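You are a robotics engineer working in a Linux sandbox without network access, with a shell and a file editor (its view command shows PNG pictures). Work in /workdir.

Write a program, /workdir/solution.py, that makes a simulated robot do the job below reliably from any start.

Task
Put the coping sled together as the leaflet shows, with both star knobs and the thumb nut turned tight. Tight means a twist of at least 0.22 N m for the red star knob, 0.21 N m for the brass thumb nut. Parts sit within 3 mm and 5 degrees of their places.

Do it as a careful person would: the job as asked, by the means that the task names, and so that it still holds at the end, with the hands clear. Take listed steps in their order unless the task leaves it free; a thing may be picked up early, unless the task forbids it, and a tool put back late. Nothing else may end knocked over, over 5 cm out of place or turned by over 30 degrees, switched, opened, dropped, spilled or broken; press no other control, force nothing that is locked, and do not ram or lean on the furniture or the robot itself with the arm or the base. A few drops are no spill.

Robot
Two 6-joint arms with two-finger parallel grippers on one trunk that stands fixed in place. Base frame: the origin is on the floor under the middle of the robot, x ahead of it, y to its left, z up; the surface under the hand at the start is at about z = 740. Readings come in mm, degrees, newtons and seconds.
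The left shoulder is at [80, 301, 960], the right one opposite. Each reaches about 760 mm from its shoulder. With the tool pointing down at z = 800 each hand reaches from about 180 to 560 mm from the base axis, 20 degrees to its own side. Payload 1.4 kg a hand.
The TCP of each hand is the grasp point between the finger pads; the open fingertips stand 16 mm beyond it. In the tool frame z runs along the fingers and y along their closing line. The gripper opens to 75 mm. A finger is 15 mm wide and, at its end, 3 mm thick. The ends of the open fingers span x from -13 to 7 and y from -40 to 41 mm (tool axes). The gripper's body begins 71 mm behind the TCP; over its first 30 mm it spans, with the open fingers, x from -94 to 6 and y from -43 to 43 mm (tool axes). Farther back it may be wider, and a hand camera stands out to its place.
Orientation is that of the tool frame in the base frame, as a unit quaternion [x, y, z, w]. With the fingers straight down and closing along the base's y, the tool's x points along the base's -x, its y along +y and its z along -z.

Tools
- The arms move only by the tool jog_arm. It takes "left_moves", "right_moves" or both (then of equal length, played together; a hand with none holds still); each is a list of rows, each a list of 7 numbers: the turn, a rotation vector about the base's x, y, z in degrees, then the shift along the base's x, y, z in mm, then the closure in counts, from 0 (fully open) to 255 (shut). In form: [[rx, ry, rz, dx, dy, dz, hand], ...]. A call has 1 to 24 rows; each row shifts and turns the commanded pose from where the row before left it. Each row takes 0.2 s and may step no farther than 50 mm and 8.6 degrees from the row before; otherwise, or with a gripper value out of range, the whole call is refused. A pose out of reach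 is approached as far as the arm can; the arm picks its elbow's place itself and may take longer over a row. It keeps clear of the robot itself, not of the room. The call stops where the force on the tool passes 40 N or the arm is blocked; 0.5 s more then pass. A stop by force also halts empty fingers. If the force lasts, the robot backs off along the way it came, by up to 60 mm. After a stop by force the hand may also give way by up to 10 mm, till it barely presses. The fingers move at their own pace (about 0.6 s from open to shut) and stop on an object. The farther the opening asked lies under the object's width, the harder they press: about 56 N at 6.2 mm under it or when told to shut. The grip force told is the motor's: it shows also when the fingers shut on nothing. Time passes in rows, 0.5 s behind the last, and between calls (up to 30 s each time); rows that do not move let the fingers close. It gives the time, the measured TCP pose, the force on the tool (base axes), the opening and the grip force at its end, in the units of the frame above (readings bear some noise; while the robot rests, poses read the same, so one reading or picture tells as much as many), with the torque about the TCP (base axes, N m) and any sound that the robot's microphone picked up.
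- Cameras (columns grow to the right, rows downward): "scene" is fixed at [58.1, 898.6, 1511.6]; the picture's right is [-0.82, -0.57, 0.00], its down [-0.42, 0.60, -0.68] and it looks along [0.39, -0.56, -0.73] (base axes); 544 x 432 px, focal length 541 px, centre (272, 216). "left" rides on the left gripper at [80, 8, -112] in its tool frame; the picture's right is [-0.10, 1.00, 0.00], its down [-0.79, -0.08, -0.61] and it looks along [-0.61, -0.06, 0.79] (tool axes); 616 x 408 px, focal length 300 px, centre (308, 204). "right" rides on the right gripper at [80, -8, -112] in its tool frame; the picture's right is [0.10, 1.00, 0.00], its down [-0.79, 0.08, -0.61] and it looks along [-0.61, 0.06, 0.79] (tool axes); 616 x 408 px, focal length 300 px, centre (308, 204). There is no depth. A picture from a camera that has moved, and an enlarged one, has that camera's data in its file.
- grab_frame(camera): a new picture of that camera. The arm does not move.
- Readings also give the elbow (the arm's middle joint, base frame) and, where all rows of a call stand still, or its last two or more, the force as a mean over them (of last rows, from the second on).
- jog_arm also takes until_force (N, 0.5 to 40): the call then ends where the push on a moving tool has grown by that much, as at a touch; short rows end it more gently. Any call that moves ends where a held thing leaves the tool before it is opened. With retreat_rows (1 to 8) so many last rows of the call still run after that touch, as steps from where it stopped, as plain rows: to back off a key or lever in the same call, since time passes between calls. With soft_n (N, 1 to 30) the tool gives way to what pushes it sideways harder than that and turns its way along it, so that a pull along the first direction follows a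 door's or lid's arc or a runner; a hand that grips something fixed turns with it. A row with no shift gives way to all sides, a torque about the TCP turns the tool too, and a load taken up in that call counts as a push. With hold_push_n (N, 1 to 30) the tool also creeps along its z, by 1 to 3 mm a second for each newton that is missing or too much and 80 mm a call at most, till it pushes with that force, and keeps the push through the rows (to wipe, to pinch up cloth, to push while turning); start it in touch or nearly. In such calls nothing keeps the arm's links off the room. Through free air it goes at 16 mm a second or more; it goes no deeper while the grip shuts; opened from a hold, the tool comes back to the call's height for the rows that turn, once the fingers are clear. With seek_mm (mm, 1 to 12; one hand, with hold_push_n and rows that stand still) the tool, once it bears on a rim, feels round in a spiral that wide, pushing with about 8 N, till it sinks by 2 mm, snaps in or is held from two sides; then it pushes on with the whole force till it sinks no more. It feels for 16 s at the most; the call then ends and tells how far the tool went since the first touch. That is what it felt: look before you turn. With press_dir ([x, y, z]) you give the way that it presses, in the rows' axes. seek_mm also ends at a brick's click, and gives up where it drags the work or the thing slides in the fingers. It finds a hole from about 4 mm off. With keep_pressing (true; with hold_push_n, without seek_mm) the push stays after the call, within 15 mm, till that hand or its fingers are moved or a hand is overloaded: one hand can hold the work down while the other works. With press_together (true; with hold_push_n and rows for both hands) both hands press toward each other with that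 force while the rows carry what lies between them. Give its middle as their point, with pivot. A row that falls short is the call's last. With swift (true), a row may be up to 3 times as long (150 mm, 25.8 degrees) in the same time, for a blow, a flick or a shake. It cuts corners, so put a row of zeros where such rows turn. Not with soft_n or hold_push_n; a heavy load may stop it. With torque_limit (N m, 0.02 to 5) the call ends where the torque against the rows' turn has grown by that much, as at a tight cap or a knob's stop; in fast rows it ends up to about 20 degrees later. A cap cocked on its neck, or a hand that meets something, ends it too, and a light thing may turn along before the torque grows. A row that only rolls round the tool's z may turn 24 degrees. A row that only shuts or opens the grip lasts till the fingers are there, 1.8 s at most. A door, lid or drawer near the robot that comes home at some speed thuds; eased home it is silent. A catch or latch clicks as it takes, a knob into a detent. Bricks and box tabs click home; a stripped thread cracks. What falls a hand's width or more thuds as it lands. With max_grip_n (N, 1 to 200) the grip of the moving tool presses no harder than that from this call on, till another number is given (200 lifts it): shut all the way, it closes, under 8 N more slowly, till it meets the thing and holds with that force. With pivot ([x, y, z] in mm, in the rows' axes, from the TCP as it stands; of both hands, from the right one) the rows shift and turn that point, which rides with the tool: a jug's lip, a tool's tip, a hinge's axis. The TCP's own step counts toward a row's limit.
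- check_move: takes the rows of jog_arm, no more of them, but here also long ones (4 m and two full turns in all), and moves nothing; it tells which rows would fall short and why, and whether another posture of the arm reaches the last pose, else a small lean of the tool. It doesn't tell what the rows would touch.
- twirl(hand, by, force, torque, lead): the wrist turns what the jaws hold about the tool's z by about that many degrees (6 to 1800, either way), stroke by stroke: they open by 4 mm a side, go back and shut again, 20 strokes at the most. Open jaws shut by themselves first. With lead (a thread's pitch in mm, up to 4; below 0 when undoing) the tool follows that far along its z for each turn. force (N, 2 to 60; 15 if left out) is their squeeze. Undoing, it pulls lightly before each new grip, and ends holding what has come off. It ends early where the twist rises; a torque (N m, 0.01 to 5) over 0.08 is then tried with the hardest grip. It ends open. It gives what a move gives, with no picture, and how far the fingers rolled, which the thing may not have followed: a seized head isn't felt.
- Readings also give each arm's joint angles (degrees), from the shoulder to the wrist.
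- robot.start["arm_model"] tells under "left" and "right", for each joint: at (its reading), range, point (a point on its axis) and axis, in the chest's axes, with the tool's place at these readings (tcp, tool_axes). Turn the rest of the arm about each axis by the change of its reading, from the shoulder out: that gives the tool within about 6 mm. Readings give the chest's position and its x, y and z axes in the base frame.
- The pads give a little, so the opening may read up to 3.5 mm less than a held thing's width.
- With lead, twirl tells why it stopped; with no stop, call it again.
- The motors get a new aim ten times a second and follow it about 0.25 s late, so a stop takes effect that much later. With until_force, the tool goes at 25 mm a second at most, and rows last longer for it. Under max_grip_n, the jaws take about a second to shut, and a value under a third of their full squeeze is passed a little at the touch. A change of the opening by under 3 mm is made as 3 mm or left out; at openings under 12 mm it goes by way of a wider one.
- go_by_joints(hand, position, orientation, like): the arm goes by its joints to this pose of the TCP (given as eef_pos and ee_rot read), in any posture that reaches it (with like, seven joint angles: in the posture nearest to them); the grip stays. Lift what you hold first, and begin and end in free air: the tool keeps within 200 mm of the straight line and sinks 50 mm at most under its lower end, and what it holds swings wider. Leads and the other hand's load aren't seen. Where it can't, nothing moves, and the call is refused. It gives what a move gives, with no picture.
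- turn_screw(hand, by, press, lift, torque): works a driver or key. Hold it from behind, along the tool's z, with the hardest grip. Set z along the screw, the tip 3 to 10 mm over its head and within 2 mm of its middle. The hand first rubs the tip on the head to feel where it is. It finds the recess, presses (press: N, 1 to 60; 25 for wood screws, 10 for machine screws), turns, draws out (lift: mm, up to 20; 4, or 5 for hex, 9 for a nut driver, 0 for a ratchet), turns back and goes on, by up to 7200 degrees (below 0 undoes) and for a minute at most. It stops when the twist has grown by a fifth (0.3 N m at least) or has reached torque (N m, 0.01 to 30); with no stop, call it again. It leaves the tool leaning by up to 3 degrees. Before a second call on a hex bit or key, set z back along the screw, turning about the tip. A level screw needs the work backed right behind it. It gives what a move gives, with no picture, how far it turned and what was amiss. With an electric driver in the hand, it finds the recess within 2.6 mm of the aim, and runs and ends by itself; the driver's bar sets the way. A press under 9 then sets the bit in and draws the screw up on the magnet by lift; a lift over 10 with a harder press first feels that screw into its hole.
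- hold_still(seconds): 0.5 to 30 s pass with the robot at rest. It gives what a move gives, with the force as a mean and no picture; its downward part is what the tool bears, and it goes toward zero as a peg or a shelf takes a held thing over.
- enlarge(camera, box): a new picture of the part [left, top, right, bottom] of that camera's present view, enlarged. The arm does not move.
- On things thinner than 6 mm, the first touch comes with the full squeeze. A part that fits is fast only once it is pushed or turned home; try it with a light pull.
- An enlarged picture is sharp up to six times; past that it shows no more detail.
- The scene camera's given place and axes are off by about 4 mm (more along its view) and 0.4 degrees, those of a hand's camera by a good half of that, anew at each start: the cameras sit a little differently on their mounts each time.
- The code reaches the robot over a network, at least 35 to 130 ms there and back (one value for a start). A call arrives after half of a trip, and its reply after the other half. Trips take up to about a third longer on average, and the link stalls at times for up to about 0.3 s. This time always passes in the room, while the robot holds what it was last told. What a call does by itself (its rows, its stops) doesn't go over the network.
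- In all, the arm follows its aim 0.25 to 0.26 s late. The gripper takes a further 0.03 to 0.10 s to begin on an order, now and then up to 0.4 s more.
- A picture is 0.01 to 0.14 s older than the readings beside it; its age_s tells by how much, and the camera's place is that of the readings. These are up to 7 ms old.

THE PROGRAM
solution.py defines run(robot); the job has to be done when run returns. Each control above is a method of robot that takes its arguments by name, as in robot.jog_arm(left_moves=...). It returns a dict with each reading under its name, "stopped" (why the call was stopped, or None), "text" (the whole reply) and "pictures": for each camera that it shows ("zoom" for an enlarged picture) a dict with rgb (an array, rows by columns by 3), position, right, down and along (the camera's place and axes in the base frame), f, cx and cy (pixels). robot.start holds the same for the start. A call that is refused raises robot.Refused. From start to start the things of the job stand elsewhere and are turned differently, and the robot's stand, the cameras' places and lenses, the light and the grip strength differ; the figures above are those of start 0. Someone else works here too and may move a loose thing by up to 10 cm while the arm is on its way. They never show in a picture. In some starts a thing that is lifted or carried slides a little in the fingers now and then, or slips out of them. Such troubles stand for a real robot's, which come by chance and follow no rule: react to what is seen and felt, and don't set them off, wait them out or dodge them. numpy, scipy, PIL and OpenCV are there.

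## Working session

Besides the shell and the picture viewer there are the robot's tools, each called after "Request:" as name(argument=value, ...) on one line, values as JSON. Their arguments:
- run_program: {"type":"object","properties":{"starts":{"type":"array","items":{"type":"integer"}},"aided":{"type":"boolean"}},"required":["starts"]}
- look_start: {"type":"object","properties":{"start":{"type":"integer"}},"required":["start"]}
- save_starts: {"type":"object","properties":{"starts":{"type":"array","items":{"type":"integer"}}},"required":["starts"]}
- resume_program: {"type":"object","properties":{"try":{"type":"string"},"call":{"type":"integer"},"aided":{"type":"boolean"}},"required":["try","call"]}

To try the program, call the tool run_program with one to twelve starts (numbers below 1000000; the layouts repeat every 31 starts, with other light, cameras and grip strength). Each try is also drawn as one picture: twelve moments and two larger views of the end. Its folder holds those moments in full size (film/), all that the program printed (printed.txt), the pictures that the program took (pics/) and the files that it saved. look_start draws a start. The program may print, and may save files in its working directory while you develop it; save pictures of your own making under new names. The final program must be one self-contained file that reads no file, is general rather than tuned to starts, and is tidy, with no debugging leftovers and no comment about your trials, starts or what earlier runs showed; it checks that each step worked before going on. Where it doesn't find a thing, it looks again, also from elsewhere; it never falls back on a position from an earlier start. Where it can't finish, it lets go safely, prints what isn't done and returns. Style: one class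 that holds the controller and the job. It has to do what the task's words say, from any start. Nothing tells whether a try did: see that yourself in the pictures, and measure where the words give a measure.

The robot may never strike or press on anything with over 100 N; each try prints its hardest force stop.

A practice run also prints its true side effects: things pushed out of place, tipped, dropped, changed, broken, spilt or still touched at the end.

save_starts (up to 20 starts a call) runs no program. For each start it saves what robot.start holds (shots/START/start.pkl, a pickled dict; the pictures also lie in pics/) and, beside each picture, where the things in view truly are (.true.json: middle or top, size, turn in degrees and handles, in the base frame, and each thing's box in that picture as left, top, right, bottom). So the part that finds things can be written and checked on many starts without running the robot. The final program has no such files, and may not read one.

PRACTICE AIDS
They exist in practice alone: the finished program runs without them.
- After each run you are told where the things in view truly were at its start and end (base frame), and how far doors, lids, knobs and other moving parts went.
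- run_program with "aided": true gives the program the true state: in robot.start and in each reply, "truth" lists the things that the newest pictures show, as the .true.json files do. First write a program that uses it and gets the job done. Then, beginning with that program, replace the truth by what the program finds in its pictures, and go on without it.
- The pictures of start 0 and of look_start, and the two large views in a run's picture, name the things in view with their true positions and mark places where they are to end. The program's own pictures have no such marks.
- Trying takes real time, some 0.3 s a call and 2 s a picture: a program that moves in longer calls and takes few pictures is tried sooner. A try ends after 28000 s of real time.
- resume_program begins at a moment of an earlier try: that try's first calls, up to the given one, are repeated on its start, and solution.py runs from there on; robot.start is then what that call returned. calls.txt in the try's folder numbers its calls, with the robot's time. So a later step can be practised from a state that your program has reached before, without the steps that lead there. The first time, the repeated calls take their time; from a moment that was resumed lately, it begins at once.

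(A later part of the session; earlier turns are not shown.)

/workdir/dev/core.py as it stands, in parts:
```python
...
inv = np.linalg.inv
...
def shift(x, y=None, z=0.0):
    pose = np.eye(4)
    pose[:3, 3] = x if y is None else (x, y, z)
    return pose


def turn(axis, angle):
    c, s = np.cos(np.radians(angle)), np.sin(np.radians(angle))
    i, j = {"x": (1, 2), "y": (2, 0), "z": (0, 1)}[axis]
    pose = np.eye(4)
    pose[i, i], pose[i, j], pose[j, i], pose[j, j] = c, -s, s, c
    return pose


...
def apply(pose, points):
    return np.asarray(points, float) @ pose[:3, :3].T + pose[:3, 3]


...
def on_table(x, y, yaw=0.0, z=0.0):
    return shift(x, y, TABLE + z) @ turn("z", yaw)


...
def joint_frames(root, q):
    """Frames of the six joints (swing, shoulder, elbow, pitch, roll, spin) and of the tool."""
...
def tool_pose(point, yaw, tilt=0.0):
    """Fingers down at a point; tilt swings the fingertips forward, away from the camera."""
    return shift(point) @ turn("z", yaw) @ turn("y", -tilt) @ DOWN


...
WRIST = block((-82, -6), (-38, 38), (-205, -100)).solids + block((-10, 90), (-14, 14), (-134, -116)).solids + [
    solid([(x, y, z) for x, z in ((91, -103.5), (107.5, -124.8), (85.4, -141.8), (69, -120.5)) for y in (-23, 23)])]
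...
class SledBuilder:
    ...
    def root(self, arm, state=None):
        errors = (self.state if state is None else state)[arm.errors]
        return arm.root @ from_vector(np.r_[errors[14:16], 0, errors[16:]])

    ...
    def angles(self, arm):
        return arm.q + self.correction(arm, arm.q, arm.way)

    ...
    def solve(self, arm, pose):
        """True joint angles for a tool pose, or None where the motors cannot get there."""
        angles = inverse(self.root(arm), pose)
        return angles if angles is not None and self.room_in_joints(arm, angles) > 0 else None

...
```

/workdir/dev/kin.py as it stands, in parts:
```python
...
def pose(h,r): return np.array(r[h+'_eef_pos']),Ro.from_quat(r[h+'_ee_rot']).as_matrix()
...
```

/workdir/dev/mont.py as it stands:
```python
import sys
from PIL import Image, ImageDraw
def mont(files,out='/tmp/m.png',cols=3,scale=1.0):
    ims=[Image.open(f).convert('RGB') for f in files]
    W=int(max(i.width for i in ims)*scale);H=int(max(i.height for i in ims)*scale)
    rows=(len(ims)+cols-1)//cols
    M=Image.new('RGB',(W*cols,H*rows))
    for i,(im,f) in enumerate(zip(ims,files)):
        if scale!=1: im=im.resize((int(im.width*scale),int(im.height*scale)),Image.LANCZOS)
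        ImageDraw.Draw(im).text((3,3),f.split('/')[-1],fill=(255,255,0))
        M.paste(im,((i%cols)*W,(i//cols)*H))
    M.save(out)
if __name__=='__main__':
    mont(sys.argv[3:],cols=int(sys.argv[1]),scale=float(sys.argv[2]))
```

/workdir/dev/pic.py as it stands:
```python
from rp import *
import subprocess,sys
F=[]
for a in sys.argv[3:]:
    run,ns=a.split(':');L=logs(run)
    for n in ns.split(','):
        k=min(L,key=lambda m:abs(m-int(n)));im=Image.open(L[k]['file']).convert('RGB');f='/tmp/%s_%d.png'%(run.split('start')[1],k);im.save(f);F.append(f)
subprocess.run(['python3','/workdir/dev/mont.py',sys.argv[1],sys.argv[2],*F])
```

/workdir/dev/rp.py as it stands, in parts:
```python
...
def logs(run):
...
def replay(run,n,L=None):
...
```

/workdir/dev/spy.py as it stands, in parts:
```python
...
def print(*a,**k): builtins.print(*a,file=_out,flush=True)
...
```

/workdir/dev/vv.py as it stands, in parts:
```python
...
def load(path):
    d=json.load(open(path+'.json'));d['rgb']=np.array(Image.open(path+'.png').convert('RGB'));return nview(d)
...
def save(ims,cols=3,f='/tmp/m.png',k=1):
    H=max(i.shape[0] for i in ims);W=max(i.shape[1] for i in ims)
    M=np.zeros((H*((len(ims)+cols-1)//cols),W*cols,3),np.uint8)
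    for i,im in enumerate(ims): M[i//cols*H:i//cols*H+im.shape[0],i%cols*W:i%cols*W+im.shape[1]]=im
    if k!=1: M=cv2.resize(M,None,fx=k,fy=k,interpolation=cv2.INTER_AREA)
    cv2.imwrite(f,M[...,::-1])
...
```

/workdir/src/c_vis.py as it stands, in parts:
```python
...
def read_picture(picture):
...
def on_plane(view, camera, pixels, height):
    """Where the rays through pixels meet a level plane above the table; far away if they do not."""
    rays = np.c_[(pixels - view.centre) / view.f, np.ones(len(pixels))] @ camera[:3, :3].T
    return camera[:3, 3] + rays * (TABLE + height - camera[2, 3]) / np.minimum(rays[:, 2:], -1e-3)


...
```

Request:
run_program(starts=[0,3])

```text
start 0: the program crashed; ended at 318 s after 210 calls; force stops 0; side effects: none; picture: runs/059_start0/film.png
truly, at the start (base frame, mm): green sled base middle [435.0, 268.0, 787.0], turned -92.0 degrees; cherry fence block middle [485.0, 508.0, 749.0], turned -10.0 degrees; black spacer middle [454.0, -141.0, 747.0], turned 162.0 degrees; thick steel washer middle [412.0, 23.0, 759.0], turned -86.0 degrees; cherry fence block middle [351.0, 458.0, 749.0], turned -98.0 degrees; black spacer middle [376.0, 94.0, 747.0], turned 131.0 degrees; thick steel washer middle [417.0, -37.0, 759.0], turned -86.0 degrees; blue clamp bar middle [371.0, 634.0, 745.0], turned -143.0 degrees; walnut grip middle [292.0, 158.0, 775.0], turned 109.0 degrees; orange chip guard middle [623.0, 531.0, 761.0], turned -170.0 degrees; red star knob middle [317.0, 285.0, 752.0], turned -7.0 degrees; red star knob middle [490.0, 84.0, 752.0], turned 45.0 degrees; leaflet middle [665.0, 239.0, 873.0], turned -88.0 degrees; peg board middle [414.0, -7.0, 751.0], turned -86.0 degrees
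truly, at the end (base frame, mm): green sled base middle [435.0, 268.0, 787.0], turned -92.0 degrees; cherry fence block middle [570.0, 542.0, 749.0], turned -136.0 degrees; black spacer middle [499.0, -157.0, 747.0], turned 139.0 degrees; thick steel washer middle [412.0, 23.0, 759.0], turned -86.0 degrees; cherry fence block middle [351.0, 458.0, 749.0], turned -98.0 degrees; black spacer middle [345.0, -131.0, 750.0], turned -148.0 degrees; thick steel washer middle [417.0, -37.0, 759.0], turned -86.0 degrees; blue clamp bar middle [371.0, 634.0, 745.0], turned -143.0 degrees; walnut grip middle [465.0, -229.0, 756.0], turned 6.0 degrees; orange chip guard middle [430.0, 559.0, 752.0], turned -134.0 degrees; red star knob middle [579.0, -267.0, 755.0], turned -55.0 degrees; red star knob middle [376.0, -230.0, 755.0], turned -74.0 degrees; brass thumb nut middle [342.0, -46.0, 755.0], turned -133.0 degrees; peg board middle [414.0, -7.0, 751.0], turned -86.0 degrees
chip guard t 35 lean 45 [410. 580. 751.] call 57
fence block t 15 lean 62 [570. 540. 760.] call 75
spacer t 45 lean 75 [ 350. -140.  749.] call 92
star knob t 45 lean 70 [ 390. -240.  754.] call 107
Traceback (most recent call last):
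  File "solution.py", line 2425, in run
    lay(S,P[i],t,rot,fall)
    ~~~^^^^^^^^^^^^^^^^^^^
  File "solution.py", line 2408, in lay
    S.travel(arm,S.solve(arm,shift(0,0,35)@tool));S.move(arm,tool,.2,free=False);S.let_go(arm)
    ~~~~~~~~^^^^^^^^^^^^^^^^^^^^^^^^^^^^^^^^^^^^^
  File "solution.py", line 1255, in travel
    return self.follow(arm, goal)
           ~~~~~~~~~~~^^^^^^^^^^^
  File "solution.py", line 1260, in follow
    if path is not None and self.drive(arm, path):
                            ~~~~~~~~~~^^^^^^^^^^^
  File "solution.py", line 1013, in drive
    done = self.play(arm, commands, hold, **options)
  File "solution.py", line 995, in play
    raise InterruptedError(f"the {arm.held.kind.name} has slipped out")
InterruptedError: the star knob has slipped out

walnut grip t 45 lean 71 [ 470. -200.  756.] call 142
thumb nut t 50 lean 80 [350. -60. 753.] call 160
ck 160
  shot chip guard 165 166
  shot chip guard 168 169
  shot chip guard 171 172
  shot chip guard 175 176
  shot fence block 178 179
  shot fence block 181 182
  shot spacer 185 186
  shot spacer 188 189
  shot spacer 193 194
  shot spacer 198 199
  shot star knob 201 202
  shot star knob 206 207
  shot star knob 209 210
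Traceback (most recent call last):
  File "solution.py", line 2429, in run
    for i in (0,1,3,8,9,10,11): shoot(S,P[i])
                                ~~~~~^^^^^^^^
  File "solution.py", line 2412, in shoot
    p=part.pose[:3,3].copy()
      ~~~~~~~~~^^^^^^
TypeError: 'NoneType' object is not subscriptable

start 3: the program ran to its end; ended at 422 s after 278 calls; force stops 4, the hardest at 47 N; side effects: none; picture: runs/059_start3/film.png
truly, at the start (base frame, mm): green sled base middle [453.0, 33.0, 787.0], turned 83.0 degrees; cherry fence block middle [358.0, 224.0, 749.0], turned 110.0 degrees; black spacer middle [388.0, -132.0, 747.0], turned 83.0 degrees; thick steel washer middle [409.0, -190.0, 759.0], turned -96.0 degrees; cherry fence block middle [305.0, 315.0, 749.0], turned 104.0 degrees; black spacer middle [298.0, 159.0, 747.0], turned 102.0 degrees; thick steel washer middle [402.0, -250.0, 759.0], turned -96.0 degrees; blue clamp bar middle [362.0, 458.0, 745.0], turned -165.0 degrees; walnut grip middle [358.0, -370.0, 775.0], turned 169.0 degrees; orange chip guard middle [622.0, 314.0, 761.0], turned 13.0 degrees; red star knob middle [296.0, -90.0, 752.0], turned -29.0 degrees; red star knob middle [482.0, -185.0, 752.0], turned 24.0 degrees; brass thumb nut middle [323.0, -264.0, 748.0], turned 122.0 degrees; peg board middle [406.0, -220.0, 751.0], turned -96.0 degrees; leaflet middle [657.0, 2.0, 873.0], turned -91.0 degrees
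truly, at the end (base frame, mm): green sled base middle [453.0, 33.0, 787.0], turned 83.0 degrees; cherry fence block middle [375.0, 245.0, 749.0], turned 90.0 degrees; black spacer middle [330.0, 115.0, 750.0], turned -30.0 degrees; thick steel washer middle [409.0, -190.0, 759.0], turned -96.0 degrees; cherry fence block middle [305.0, 315.0, 749.0], turned 104.0 degrees; black spacer middle [298.0, 159.0, 747.0], turned 102.0 degrees; thick steel washer middle [402.0, -250.0, 759.0], turned -96.0 degrees; blue clamp bar middle [362.0, 457.0, 745.0], turned -166.0 degrees; walnut grip middle [360.0, -469.0, 756.0], turned 151.0 degrees; orange chip guard middle [499.0, 338.0, 761.0], turned 44.0 degrees; red star knob middle [396.0, 296.0, 752.0], turned -180.0 degrees; red star knob middle [422.0, -424.0, 752.0], turned -101.0 degrees; brass thumb nut middle [431.0, 492.0, 752.0], turned 132.0 degrees; peg board middle [406.0, -220.0, 751.0], turned -96.0 degrees
chip guard t 15 lean 46 [490. 340. 751.] call 62
fence block t 15 lean 62 [370. 240. 759.] call 80
spacer t 50 lean 80 [330. 120. 749.] call 95
star knob t 45 lean 70 [ 410. -440.  754.] call 113
star knob t 50 lean 97 [370. 400. 786.] call 152
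walnut grip t 45 lean 70 [ 370. -460.  756.] call 169
thumb nut t 45 lean 70 [350. 520. 750.] call 197
ck 197
  shot chip guard 199 200
  shot chip guard 202 203
  shot chip guard 205 206
  shot fence block 208 209
  shot fence block 211 212
  shot fence block 214 215
  shot fence block 218 219
  shot spacer 221 222
  shot spacer 224 225
  shot spacer 227 228
  shot spacer 232 233
  shot star knob 235 236
  shot star knob 238 239
  shot star knob 241 242
  shot star knob 246 247
  shot star knob 249 250
  shot star knob 252 253
  shot walnut grip 257 258
  shot walnut grip 260 261
  shot walnut grip 263 264
  shot thumb nut 268 269
  shot thumb nut 271 272
  shot thumb nut 274 275
```

```bash
cd /workdir; grep -n -i -E "stop|force" runs/059_start3/log.txt | cut -c1-260 | head; sed -n '/^star knob t 45/,/^walnut/p' runs/059_start3/log.txt | cut -c1-160 | head -40; dev/py dev/pic.py 6 0.5 059_start0:166,169,172,176,186,189,194,199,202,207,210 059_start3:222,225,228,233,236,239,242,247,250,253,258,261,264,269,272,275
```

```text
47:   #140 jog_arm: the left forearm leant on something, up to 42 N / hardest press of base, trunk or arm so far: 42 N / stops so far: 1 / stopped in row 11 (left hand): the arm was blocked (forearm on something outside); the commanded pose is now the measured
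48:   #141 go_by_joints: the left forearm leant on something, up to 8 N / hardest press of base, trunk or arm so far: 42 N / stops so far: 1
49:   #142 jog_arm: the left forearm leant on something, up to 5 N / hardest press of base, trunk or arm so far: 42 N / stops so far: 1
50:   #143 jog_arm: the left forearm leant on something, up to 43 N / hardest press of base, trunk or arm so far: 43 N / stops so far: 2 / stopped in row 5 (left hand): the arm was blocked (forearm on something outside); the commanded pose is now the measured 
51:   #144 go_by_joints: the left forearm leant on something, up to 10 N / hardest press of base, trunk or arm so far: 43 N / stops so far: 2
52:   #145 jog_arm: the left forearm leant on something, up to 7 N / hardest press of base, trunk or arm so far: 43 N / stops so far: 2
53:   #146 jog_arm: the left forearm leant on something, up to 16 N / hardest press of base, trunk or arm so far: 43 N / stops so far: 3 / stopped in row 4 (left hand): the arm was blocked; the commanded pose is now the measured one
54:   #147 go_by_joints: hardest press of base, trunk or arm so far: 43 N / stops so far: 3
55:   #148 jog_arm: hardest press of base, trunk or arm so far: 43 N / stops so far: 3
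56:   #149 jog_arm: the left forearm leant on something, up to 11 N / hardest press of base, trunk or arm so far: 43 N / stops so far: 4 / stopped in row 6 (left hand): the arm was blocked (forearm on something outside); the commanded pose is now the measured 
star knob t 45 lean 70 [ 410. -440.  754.] call 113
[118 182s] measure_loose sh 0.96/0.95 n 92 d [-0.1 -0.1  0.   4.   4.9  2.7]
[120 184s] measure_loose sh 0.68/0.47 n 67 d [-0.1 -0.1 -0.1  1.9  4.9  2.2]
[122 186s] measure_loose sh 0.51/0.69 n 53 d [-0.  -0.5 -3.7  2.3  1.2 -0.6]
[125 190s] measure_loose sh 0.69/0.41 n 66 d [-0.3 -0.2  3.4  2.4  4.4  2.4]
[128 192s] measure_loose sh 0.58/0.53 n 57 d [-0.1 -1.2 29.2  0.8  1.3 -1.5]
[131 196s] measure_loose sh 0.62/0.37 n 62 d [-0.4 -0.  -0.6  3.   3.1  1.6]
[134 198s] measure_loose sh 0.67/0.73 n 68 d [-0.3 -0.7 30.8  5.9  8.   0.7]
[134 198s] reach_for True calls 16 miss [ 0.4 -5.3 -3.7]
[136 200s] measure_held True w 36.3 sh 0.79/0.78 n 77 d [ 0.  -0.1  1.6  0.7  0.2  0.1]
[138 202s] measure_held True w 36.3 sh 0.82/0.90 n 80 d [-0.4  1.3  4.7  0.7  0.2  0.3]
[138 202s] take True
   #140 jog_arm: the left forearm leant on something, up to 42 N / hardest press of base, trunk or arm so far: 42 N / stops so far: 1 / stopped in row 11 (left 
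   #141 go_by_joints: the left forearm leant on something, up to 8 N / hardest press of base, trunk or arm so far: 42 N / stops so far: 1
   #142 jog_arm: the left forearm leant on something, up to 5 N / hardest press of base, trunk or arm so far: 42 N / stops so far: 1
   #143 jog_arm: the left forearm leant on something, up to 43 N / hardest press of base, trunk or arm so far: 43 N / stops so far: 2 / stopped in row 5 (left h
   #144 go_by_joints: the left forearm leant on something, up to 10 N / hardest press of base, trunk or arm so far: 43 N / stops so far: 2
   #145 jog_arm: the left forearm leant on something, up to 7 N / hardest press of base, trunk or arm so far: 43 N / stops so far: 2
   #146 jog_arm: the left forearm leant on something, up to 16 N / hardest press of base, trunk or arm so far: 43 N / stops so far: 3 / stopped in row 4 (left h
   #147 go_by_joints: hardest press of base, trunk or arm so far: 43 N / stops so far: 3
   #148 jog_arm: hardest press of base, trunk or arm so far: 43 N / stops so far: 3
   #149 jog_arm: the left forearm leant on something, up to 11 N / hardest press of base, trunk or arm so far: 43 N / stops so far: 4 / stopped in row 6 (left h
   #150 go_by_joints: hardest press of base, trunk or arm so far: 43 N / stops so far: 4
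   #151 jog_arm: heard: thud / hardest press of base, trunk or arm so far: 43 N / stops so far: 4
   #152 jog_arm: hardest press of base, trunk or arm so far: 43 N / stops so far: 4
star knob t 50 lean 97 [370. 400. 786.] call 152
   #153 jog_arm: hardest press of base, trunk or arm so far: 43 N / stops so far: 4
   #154 go_by_joints: hardest press of base, trunk or arm so far: 43 N / stops so far: 4
   #155 jog_arm: hardest press of base, trunk or arm so far: 43 N / stops so far: 4
[157 235s] measure_loose sh 1.00/1.00 n 142 d [ 0.4  0.  -0.  -1.8  5.1  4. ]
   #158 jog_arm: hardest press of base, trunk or arm so far: 43 N / stops so far: 4
[159 239s] measure_loose sh 0.95/0.98 n 135 d [ 0.1  0.  -0.  -2.8  5.8  4.2]
   #160 jog_arm: hardest press of base, trunk or arm so far: 43 N / stops so far: 4
[161 241s] measure_loose sh 0.96/0.99 n 136 d [ 0.   0.1  0.  -2.7  7.8  4.5]
[161 241s] reach_for True calls 4 miss [ 0.4  0.6 -0.4]
   #162 jog_arm: hardest press of base, trunk or arm so far: 43 N / stops so far: 4
[163 242s] measure_held True w 31.1 sh 0.94/0.98 n 99 d [ 0.3  0.2  0.  -0.1 -0.1 -0.6]
   #164 jog_arm: hardest press of base, trunk or arm so far: 43 N / stops so far: 4
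[165 244s] measure_held True w 31.1 sh 0.94/0.97 n 99 d [ 0.  0.  0. -0. -0.  0.]
[165 244s] take True
```

```bash
cd /workdir; cp /tmp/m.png /tmp/m1.png; cat > /tmp/a.py <<'E'
from rp import *
np.set_printoptions(precision=0,suppress=True,linewidth=200)
L=logs('059_start3')
for n in (136,138,157):
    S,v=replay('059_start3',n,L);a=v.arm;F=joint_frames(S.root(a),S.angles(a));print(n,a.name,a.q,[f[:3,3] for f in F[2:]])
S,v=replay('059_start3',138,L);a=v.arm
for yaw in range(0,360,20):
    t=on_table(370,400,yaw,46)@turn('y',0)@shift(0,0,0);t=tool_pose((370,400,800),yaw,-45);q=S.solve(a,t)
    if q is not None: print(yaw,q,[f[:3,3] for f in joint_frames(S.root(a),q)[2:]])
E
dev/py /tmp/a.py; sed -n '138,152p' runs/059_start3/calls.txt; ls runs/059_start3/film | head -20
```

```text
136 left [-50.  40. 116. -15. -39. -39.] [array([ 183.,  147., 1165.]), array([284.,  34., 963.]), array([313.,   0., 904.]), array([313.,   0., 904.]), array([293., -97., 763.])]
138 left [-50.  31. 115.  -6. -39. -40.] [array([ 162.,  171., 1188.]), array([ 282.,   35., 1013.]), array([311.,   2., 953.]), array([311.,   2., 953.]), array([291., -95., 813.])]
157 right [  6.  14. 132.  28. -43. -76.] [array([ 131., -294., 1221.]), array([ 319., -276., 1054.]), array([ 331., -275.,  981.]), array([ 331., -275.,  981.]), array([ 353., -359.,  832.])]
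80 [ 37.  63.  76.  78. -28.  34.] [array([ 263.,  449., 1088.]), array([430., 573., 946.]), array([396., 546., 886.]), array([396., 546., 886.]), array([370., 400., 800.])]
100 [ 42.  53.  95.  60. -36.  49.] [array([ 231.,  449., 1126.]), array([369., 570., 952.]), array([344., 546., 886.]), array([344., 546., 886.]), array([370., 400., 800.])]
120 [ 45.  43. 115.  37. -42.  69.] [array([ 199.,  437., 1160.]), array([308., 542., 958.]), array([296., 529., 886.]), array([296., 529., 886.]), array([370., 400., 800.])]
140 [ 46.  34. 135.   8. -44.  96.] [array([ 173.,  415., 1187.]), array([252., 493., 960.]), array([256., 496., 886.]), array([256., 496., 886.]), array([370., 400., 800.])]
260 [ -8.  35. 132.  12.  45. -92.] [array([ 227.,  270., 1184.]), array([342., 254., 960.]), array([344., 254., 886.]), array([344., 254., 886.]), array([370., 400., 800.])]
280 [ -7.  45. 112.  41.  42. -66.] [array([ 262.,  269., 1156.]), array([417., 251., 957.]), array([396., 254., 886.]), array([396., 254., 886.]), array([370., 400., 800.])]
300 [ -4.  55.  92.  63.  36. -47.] [array([ 294.,  280., 1121.]), array([480., 269., 951.]), array([444., 271., 886.]), array([444., 271., 886.]), array([370., 400., 800.])]
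320 [  1.  64.  74.  80.  28. -32.] [array([ 317.,  301., 1083.]), array([528., 305., 946.]), array([484., 304., 886.]), array([484., 304., 886.]), array([370., 400., 800.])]
138 202.2 s enlarge
139 208.8 s jog_arm
140 211.6 s jog_arm
141 212.4 s go_by_joints
142 213.9 s jog_arm
143 215.7 s jog_arm
144 216.5 s go_by_joints
145 218.0 s jog_arm
146 219.4 s jog_arm
147 220.2 s go_by_joints
148 221.7 s jog_arm
149 223.5 s jog_arm
150 224.4 s go_by_joints
151 225.4 s jog_arm
152 227.1 s jog_arm
00_0s.png
01_18s.png
02_43s.png
03_79s.png
04_104s.png
05_130s.png
06_167s.png
07_198s.png
08_244s.png
09_287s.png
10_360s.png
11_422s.png
```

View /tmp/m1.png

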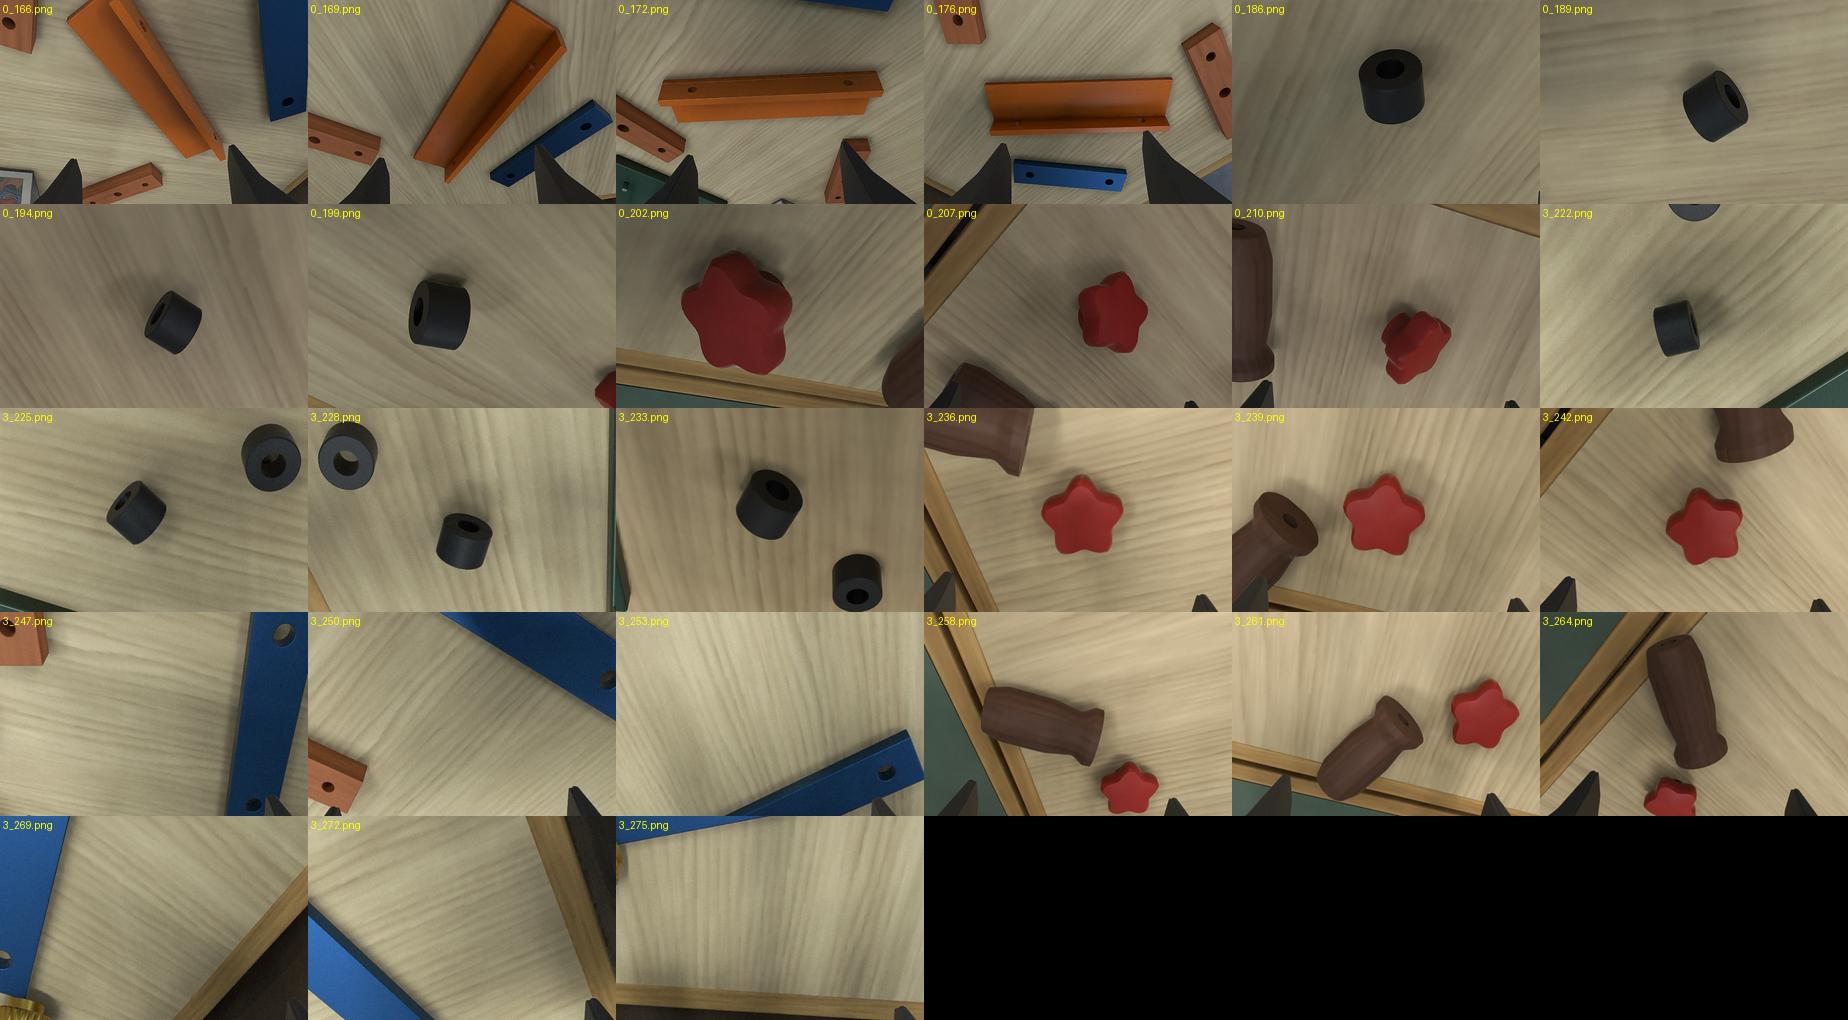

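```bash
cd /workdir; sed -n '47p;50p;53p;56p' runs/059_start3/log.txt | cut -c150-400; grep -n "True \[" runs/059_start3/log.txt | head -3; python3 dev/mont.py 2 1.2 runs/059_start3/film/07_198s.png runs/059_start3/film/08_244s.png runs/059_start3/pics/000_scene.png runs/059_start3/film/10_360s.png; ls runs/059_start3 | grep -v "^f0" | head -20
```

```text
w 11 (left hand): the arm was blocked (forearm on something outside); the commanded pose is now the measured one
w 5 (left hand): the arm was blocked (forearm on something outside); the commanded pose is now the measured one
w 4 (left hand): the arm was blocked; the commanded pose is now the measured one
w 6 (left hand): the arm was blocked (forearm on something outside); the commanded pose is now the measured one
1:[37 47s] look_round True [454.  30.  83.] 
calls.txt
ck.pkl
film
film.png
log.txt
pics
printed.txt
solution.py
views.pkl
```

View /tmp/m.png

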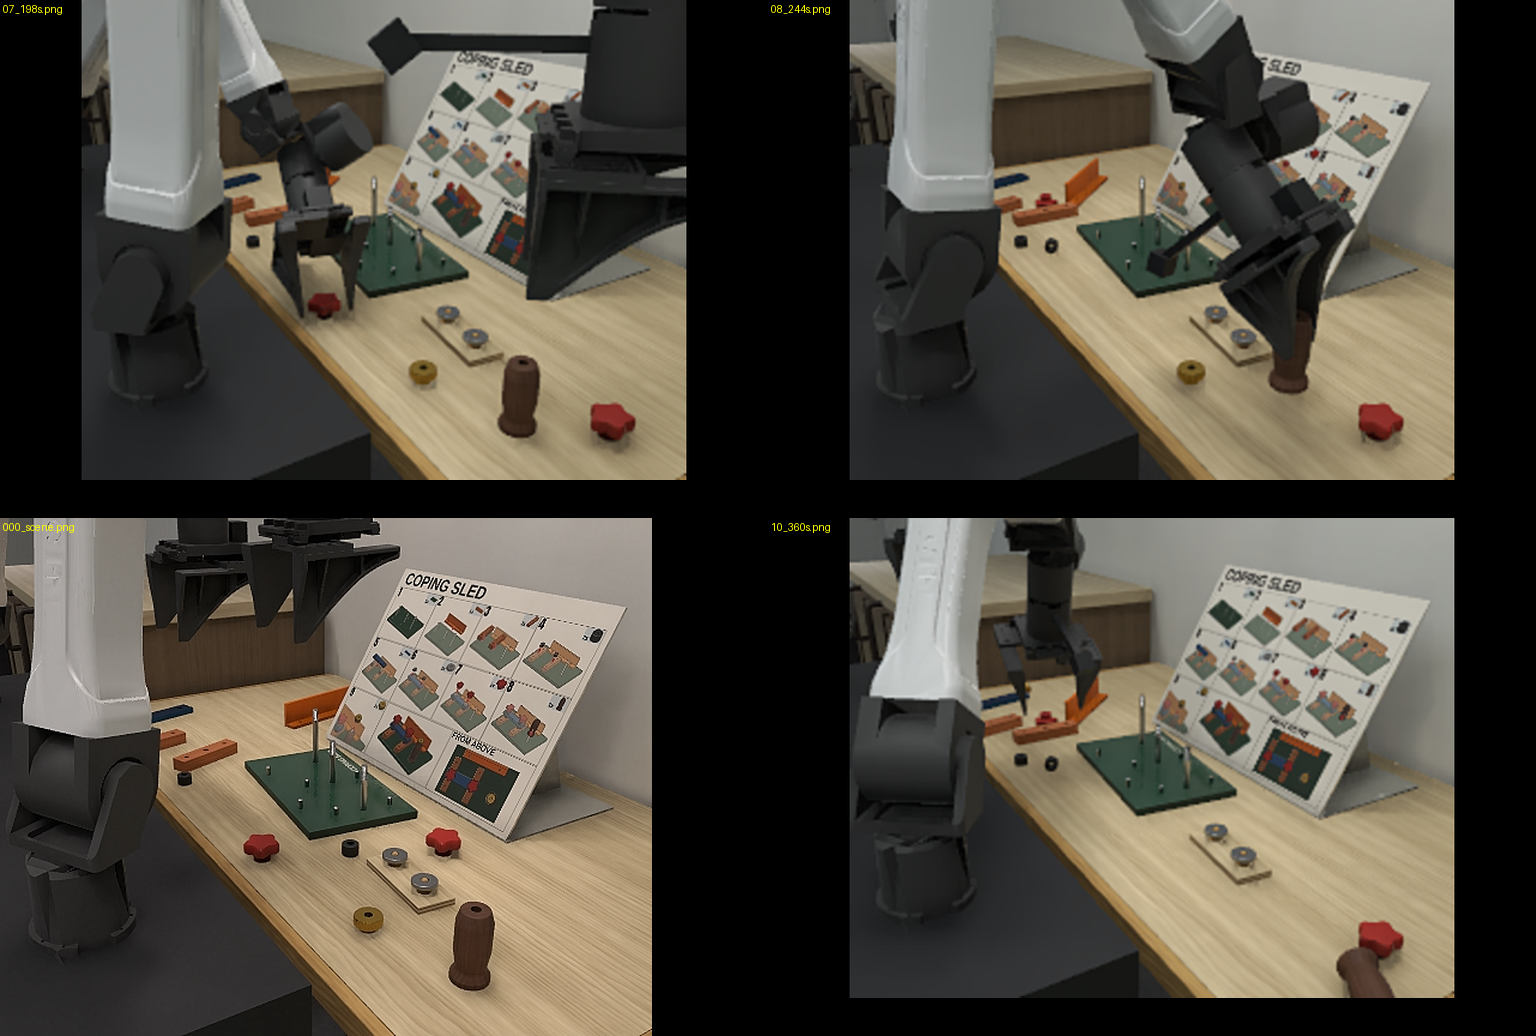

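```bash
cd /workdir; cat > solution.py <<'E'
from PIL import Image
def run(robot):
    r=robot.start
    for k in ('left_eef_pos','left_ee_rot','left_joint angles','left_elbow','right_eef_pos'): print(k,r[k])
    Image.fromarray(robot.grab_frame(camera='scene')['pictures']['scene']['rgb']).save('contact.png')
E
```

```text
(no output)
```

Request:
resume_program(try="059_start3", call=140)

```text
start 3: the program ran to its end; ended at 212 s after 1 calls; force stops 0; side effects: cs knob0 is still touched; picture: runs/060_start3/film.png
truly, at the start (base frame, mm): green sled base middle [453.0, 33.0, 787.0], turned 83.0 degrees; cherry fence block middle [358.0, 224.0, 749.0], turned 110.0 degrees; black spacer middle [388.0, -132.0, 747.0], turned 83.0 degrees; thick steel washer middle [409.0, -190.0, 759.0], turned -96.0 degrees; cherry fence block middle [305.0, 315.0, 749.0], turned 104.0 degrees; black spacer middle [298.0, 159.0, 747.0], turned 102.0 degrees; thick steel washer middle [402.0, -250.0, 759.0], turned -96.0 degrees; blue clamp bar middle [362.0, 458.0, 745.0], turned -165.0 degrees; walnut grip middle [358.0, -370.0, 775.0], turned 169.0 degrees; orange chip guard middle [622.0, 314.0, 761.0], turned 13.0 degrees; red star knob middle [296.0, -90.0, 752.0], turned -29.0 degrees; red star knob middle [482.0, -185.0, 752.0], turned 24.0 degrees; brass thumb nut middle [323.0, -264.0, 748.0], turned 122.0 degrees; peg board middle [406.0, -220.0, 751.0], turned -96.0 degrees; leaflet middle [657.0, 2.0, 873.0], turned -91.0 degrees
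truly, at the end (base frame, mm): green sled base middle [453.0, 33.0, 787.0], turned 83.0 degrees; cherry fence block middle [375.0, 245.0, 749.0], turned 90.0 degrees; black spacer middle [330.0, 115.0, 750.0], turned -30.0 degrees; thick steel washer middle [409.0, -190.0, 759.0], turned -96.0 degrees; cherry fence block middle [305.0, 315.0, 749.0], turned 104.0 degrees; black spacer middle [298.0, 159.0, 747.0], turned 102.0 degrees; thick steel washer middle [402.0, -250.0, 759.0], turned -96.0 degrees; blue clamp bar middle [362.0, 458.0, 745.0], turned -165.0 degrees; walnut grip middle [358.0, -370.0, 775.0], turned 169.0 degrees; orange chip guard middle [499.0, 338.0, 761.0], turned 44.0 degrees; red star knob middle [393.0, 380.0, 857.0], turned -157.0 degrees; red star knob middle [422.0, -424.0, 752.0], turned -101.0 degrees; brass thumb nut middle [323.0, -264.0, 748.0], turned 122.0 degrees; peg board middle [406.0, -220.0, 751.0], turned -96.0 degrees
left_eef_pos [385.4, 395.1, 854.5]
left_ee_rot [0.761, -0.534, 0.335, 0.154]
left_joint angles [-40.9, 32.8, 0.0, 111.2, 45.9, 47.6, 65.1]
left_elbow [182.8, 407.0, 1182.0]
right_eef_pos [256.9, -470.7, 982.6]
```

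```bash
cd /workdir; cat > /tmp/a.py <<'E'
from rp import *
np.set_printoptions(precision=0,suppress=True,linewidth=200)
root=shift(60,300,960);q=np.array([40.9,32.8,111.2,45.9,-42.4,65.1]);F=joint_frames(root,q);print([f[:3,3] for f in F])
cam=apply(F[-1],WRIST[-1].points);print(cam.mean(0))
for i in (2,3,4): print(i,apply(inv(F[i]),cam).min(0),apply(inv(F[i]),cam).max(0))
E
dev/py /tmp/a.py; python3 dev/mont.py 2 1.5 runs/060_start3/contact.png runs/060_start3/film/11*.png
```

```text
[array([ 60., 300., 960.]), array([ 75., 313., 960.]), array([ 183.,  407., 1182.]), array([ 329.,  533., 1019.]), array([319., 524., 946.]), array([319., 524., 946.]), array([386., 395., 855.])]
[ 361.  405. 1004.]
2 [ 197. -140.  -26.] [248. -96.  32.]
3 [ -85. -140.  -45.] [-27. -96.  -5.]
4 [ -85. -147.  -63.] [-27. -93. -25.]
```

View /tmp/m.png

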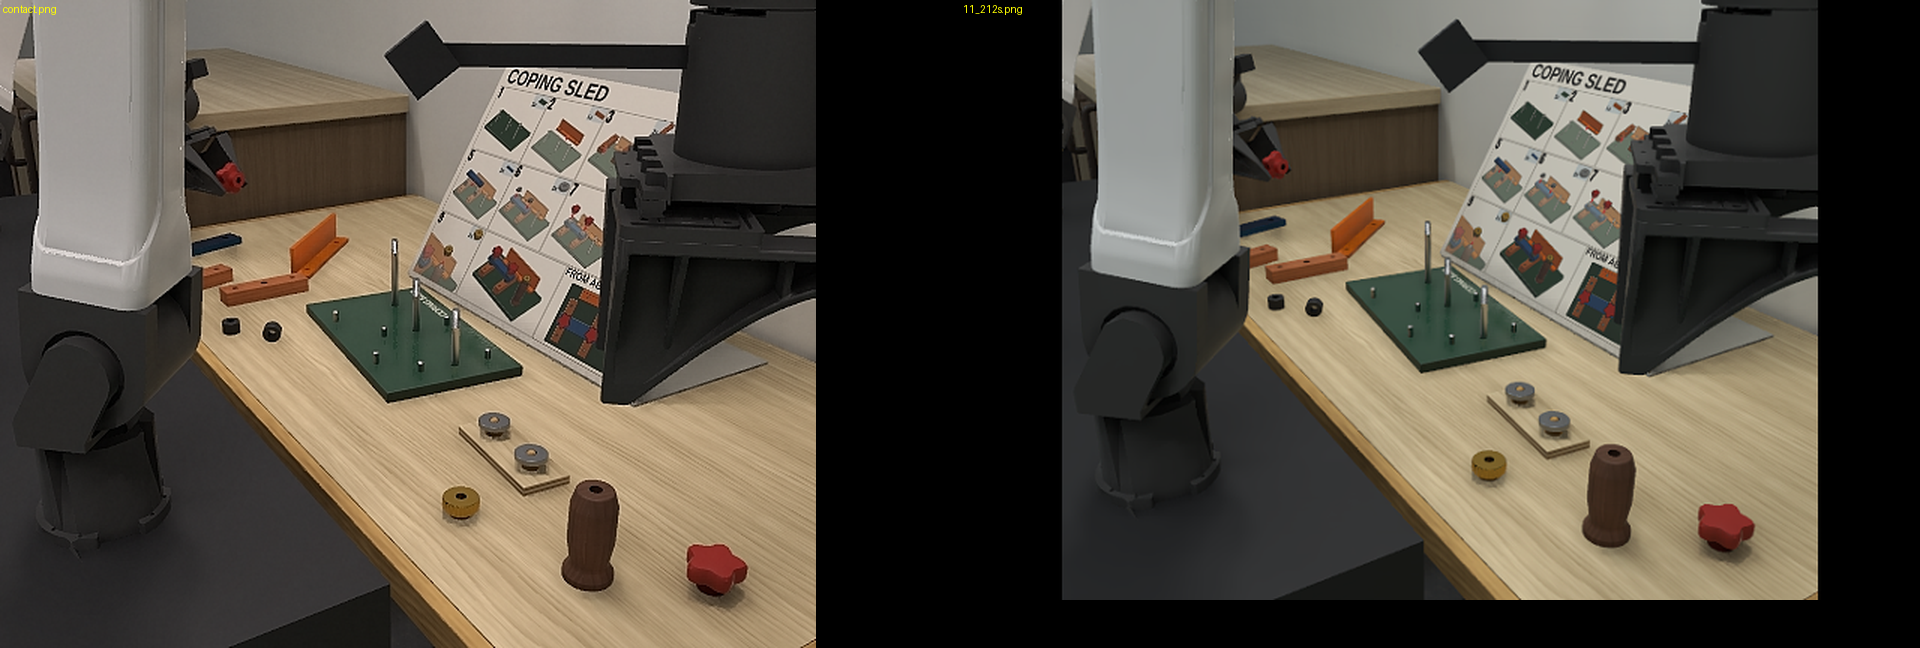

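```bash
cd /workdir; grep -l -E "leant|outside" runs/*/log.txt | head; cat > /tmp/a.py <<'E'
from rp import *
import json
np.set_printoptions(precision=0,suppress=True,linewidth=200)
d=json.load(open('runs/059_start3/pics/000_scene.json'));d['rgb']=np.zeros((432,544,3));v=read_picture(d)
print(v.pose[:3,3])
for name,px in (('table far-left corner',(421,196)),('table left edge',(200,226))): print(name,on_plane(v,v.pose,np.array([px])/1.5,0)[0])
for h in (150,200,250,300): print(h,[on_plane(v,v.pose,np.array([px])/1.5,h)[0] for px in ((408,97),(215,122))])
L=logs('059_start3');e=L[138];print(e['table'].round(2)[:,:].tolist())
E
dev/py /tmp/a.py; ls shots | wc -l; python3 dev/mont.py 7 0.5 $(for i in $(seq 0 20); do ls shots/$i/pics/*scene.png | head -1; done)
```

```text
runs/059_start3/log.txt
[ -16. -737. 1142.]
table far-left corner [823. 592. 740.]
table left edge [418. 614. 740.]
150 [array([892., 750., 890.]), array([480., 679., 890.])]
200 [array([712., 456., 940.]), array([382., 399., 940.])]
250 [array([532., 161., 990.]), array([283., 118., 990.])]
300 [array([ 352., -133., 1040.]), array([ 185., -162., 1040.])]
[[-1.0, 0.0, 260.0], [-0.71, 0.71, -205.06], [1.0, -0.0, -805.0], [1.0, 0.01, -804.27], [0.0, 1.0, -560.0], [0.71, 0.71, -954.59], [-0.71, -0.71, -162.63], [0.0, -1.0, -500.0], [1.0, -0.03, -814.91], [0.71, -0.71, -912.17]]
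16ls: cannot access 'shots/16/pics/*scene.png': No such file or directory
ls: cannot access 'shots/17/pics/*scene.png': No such file or directory
ls: cannot access 'shots/18/pics/*scene.png': No such file or directory
ls: cannot access 'shots/19/pics/*scene.png': No such file or directory
ls: cannot access 'shots/20/pics/*scene.png': No such file or directory
```

```bash
cd /workdir; sed -n '/^walnut grip t 45/,/^ck/p' runs/059_start3/log.txt | grep -v "hardest press of base, trunk or arm so far: 43 N / stops so far: 4$" | cut -c1-160;  sed -n '/^walnut grip t 45/,/^ck/p' runs/059_start3/log.txt | grep -E "heard|stopped" | cut -c1-200; sed -n '186,198p' runs/059_start3/calls.txt | tr '\n' ' '; dev/py dev/pic.py 4 0.7 059_start3:187,193,268,274,246,249 059_start0:201,178
```

```text
walnut grip t 45 lean 70 [ 370. -460.  756.] call 169
[175 266s] measure_loose sh 0.97/0.95 n 74 d [ 0.2 -0.2 -0.  -1.   3.9  1.8]
[177 268s] measure_loose sh 0.91/0.91 n 71 d [ 0.2 -0.3  0.  -3.6  3.4  1.9]
[179 270s] measure_loose sh 0.90/0.96 n 71 d [ 0.3 -0.3 -0.  -1.1  6.4  1.8]
[179 270s] reach_for True calls 4 miss [-2.3 -2.   0.6]
[181 272s] measure_held True w 27.3 sh 0.87/0.89 n 45 d [ 0.4 -0.2 -0.   1.3  1.9 -0.2]
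[183 274s] measure_held True w 27.3 sh 0.81/0.69 n 43 d [ 0.   0.   0.  -0.   0.2  0. ]
[183 274s] take True
   #185 jog_arm: hardest press of base, trunk or arm so far: 43 N / stops so far: 5, the hardest at 43 N / stopped in row 12 (left hand): the force on the tool 
   #186 go_by_joints: hardest press of base, trunk or arm so far: 43 N / stops so far: 5, the hardest at 43 N
   #187 jog_arm: hardest press of base, trunk or arm so far: 43 N / stops so far: 5, the hardest at 43 N
   #188 jog_arm: hardest press of base, trunk or arm so far: 43 N / stops so far: 6, the hardest at 45 N / stopped in row 8 (left hand): the force on the tool p
   #189 go_by_joints: hardest press of base, trunk or arm so far: 43 N / stops so far: 6, the hardest at 45 N
   #190 jog_arm: hardest press of base, trunk or arm so far: 43 N / stops so far: 6, the hardest at 45 N
   #191 jog_arm: hardest press of base, trunk or arm so far: 43 N / stops so far: 7, the hardest at 47 N / stopped in row 8 (left hand): the force on the tool p
   #192 go_by_joints: hardest press of base, trunk or arm so far: 43 N / stops so far: 7, the hardest at 47 N
   #193 jog_arm: hardest press of base, trunk or arm so far: 43 N / stops so far: 7, the hardest at 47 N
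   #194 jog_arm: hardest press of base, trunk or arm so far: 43 N / stops so far: 8, the hardest at 47 N / stopped in row 19 (left hand): the force on the tool 
   #195 go_by_joints: hardest press of base, trunk or arm so far: 43 N / stops so far: 8, the hardest at 47 N
   #196 jog_arm: heard: thud / hardest press of base, trunk or arm so far: 43 N / stops so far: 8, the hardest at 47 N
   #197 jog_arm: hardest press of base, trunk or arm so far: 43 N / stops so far: 8, the hardest at 47 N
thumb nut t 45 lean 70 [350. 520. 750.] call 197
ck 197
   #185 jog_arm: hardest press of base, trunk or arm so far: 43 N / stops so far: 5, the hardest at 43 N / stopped in row 12 (left hand): the force on the tool passed its limit at 43 N (the readings a
   #188 jog_arm: hardest press of base, trunk or arm so far: 43 N / stops so far: 6, the hardest at 45 N / stopped in row 8 (left hand): the force on the tool passed its limit at 45 N (the readings ar
   #191 jog_arm: hardest press of base, trunk or arm so far: 43 N / stops so far: 7, the hardest at 47 N / stopped in row 8 (left hand): the force on the tool passed its limit at 47 N (the readings ar
   #194 jog_arm: hardest press of base, trunk or arm so far: 43 N / stops so far: 8, the hardest at 47 N / stopped in row 19 (left hand): the force on the tool passed its limit at 42 N (the readings a
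   #196 jog_arm: heard: thud / hardest press of base, trunk or arm so far: 43 N / stops so far: 8, the hardest at 47 N
186 285.3 s go_by_joints 187 286.7 s jog_arm 188 288.8 s jog_arm 189 289.6 s go_by_joints 190 291.1 s jog_arm 191 293.3 s jog_arm 192 294.1 s go_by_joints 193 295.6 s jog_arm 194 299.9 s jog_arm 195 300.8 s go_by_joints 196 301.8 s jog_arm 197 303.5 s jog_arm 198 308.3 s jog_arm 
```

```bash
cd /workdir; python3 - <<'E'
import glob,subprocess
b={}
for d in sorted(glob.glob('runs/0[45]*_start*')):
    f=glob.glob(d+'/pics/000_scene.png')
    if f: b[int(d.split('start')[1])%31]=f[0]
from PIL import Image
F=[]
for k in sorted(b): Image.open(b[k]).save(f'/tmp/L{k}.png');F.append(f'/tmp/L{k}.png')
subprocess.run(['python3','dev/mont.py','7','0.5',*F])
E
```

```text
(no output)
```

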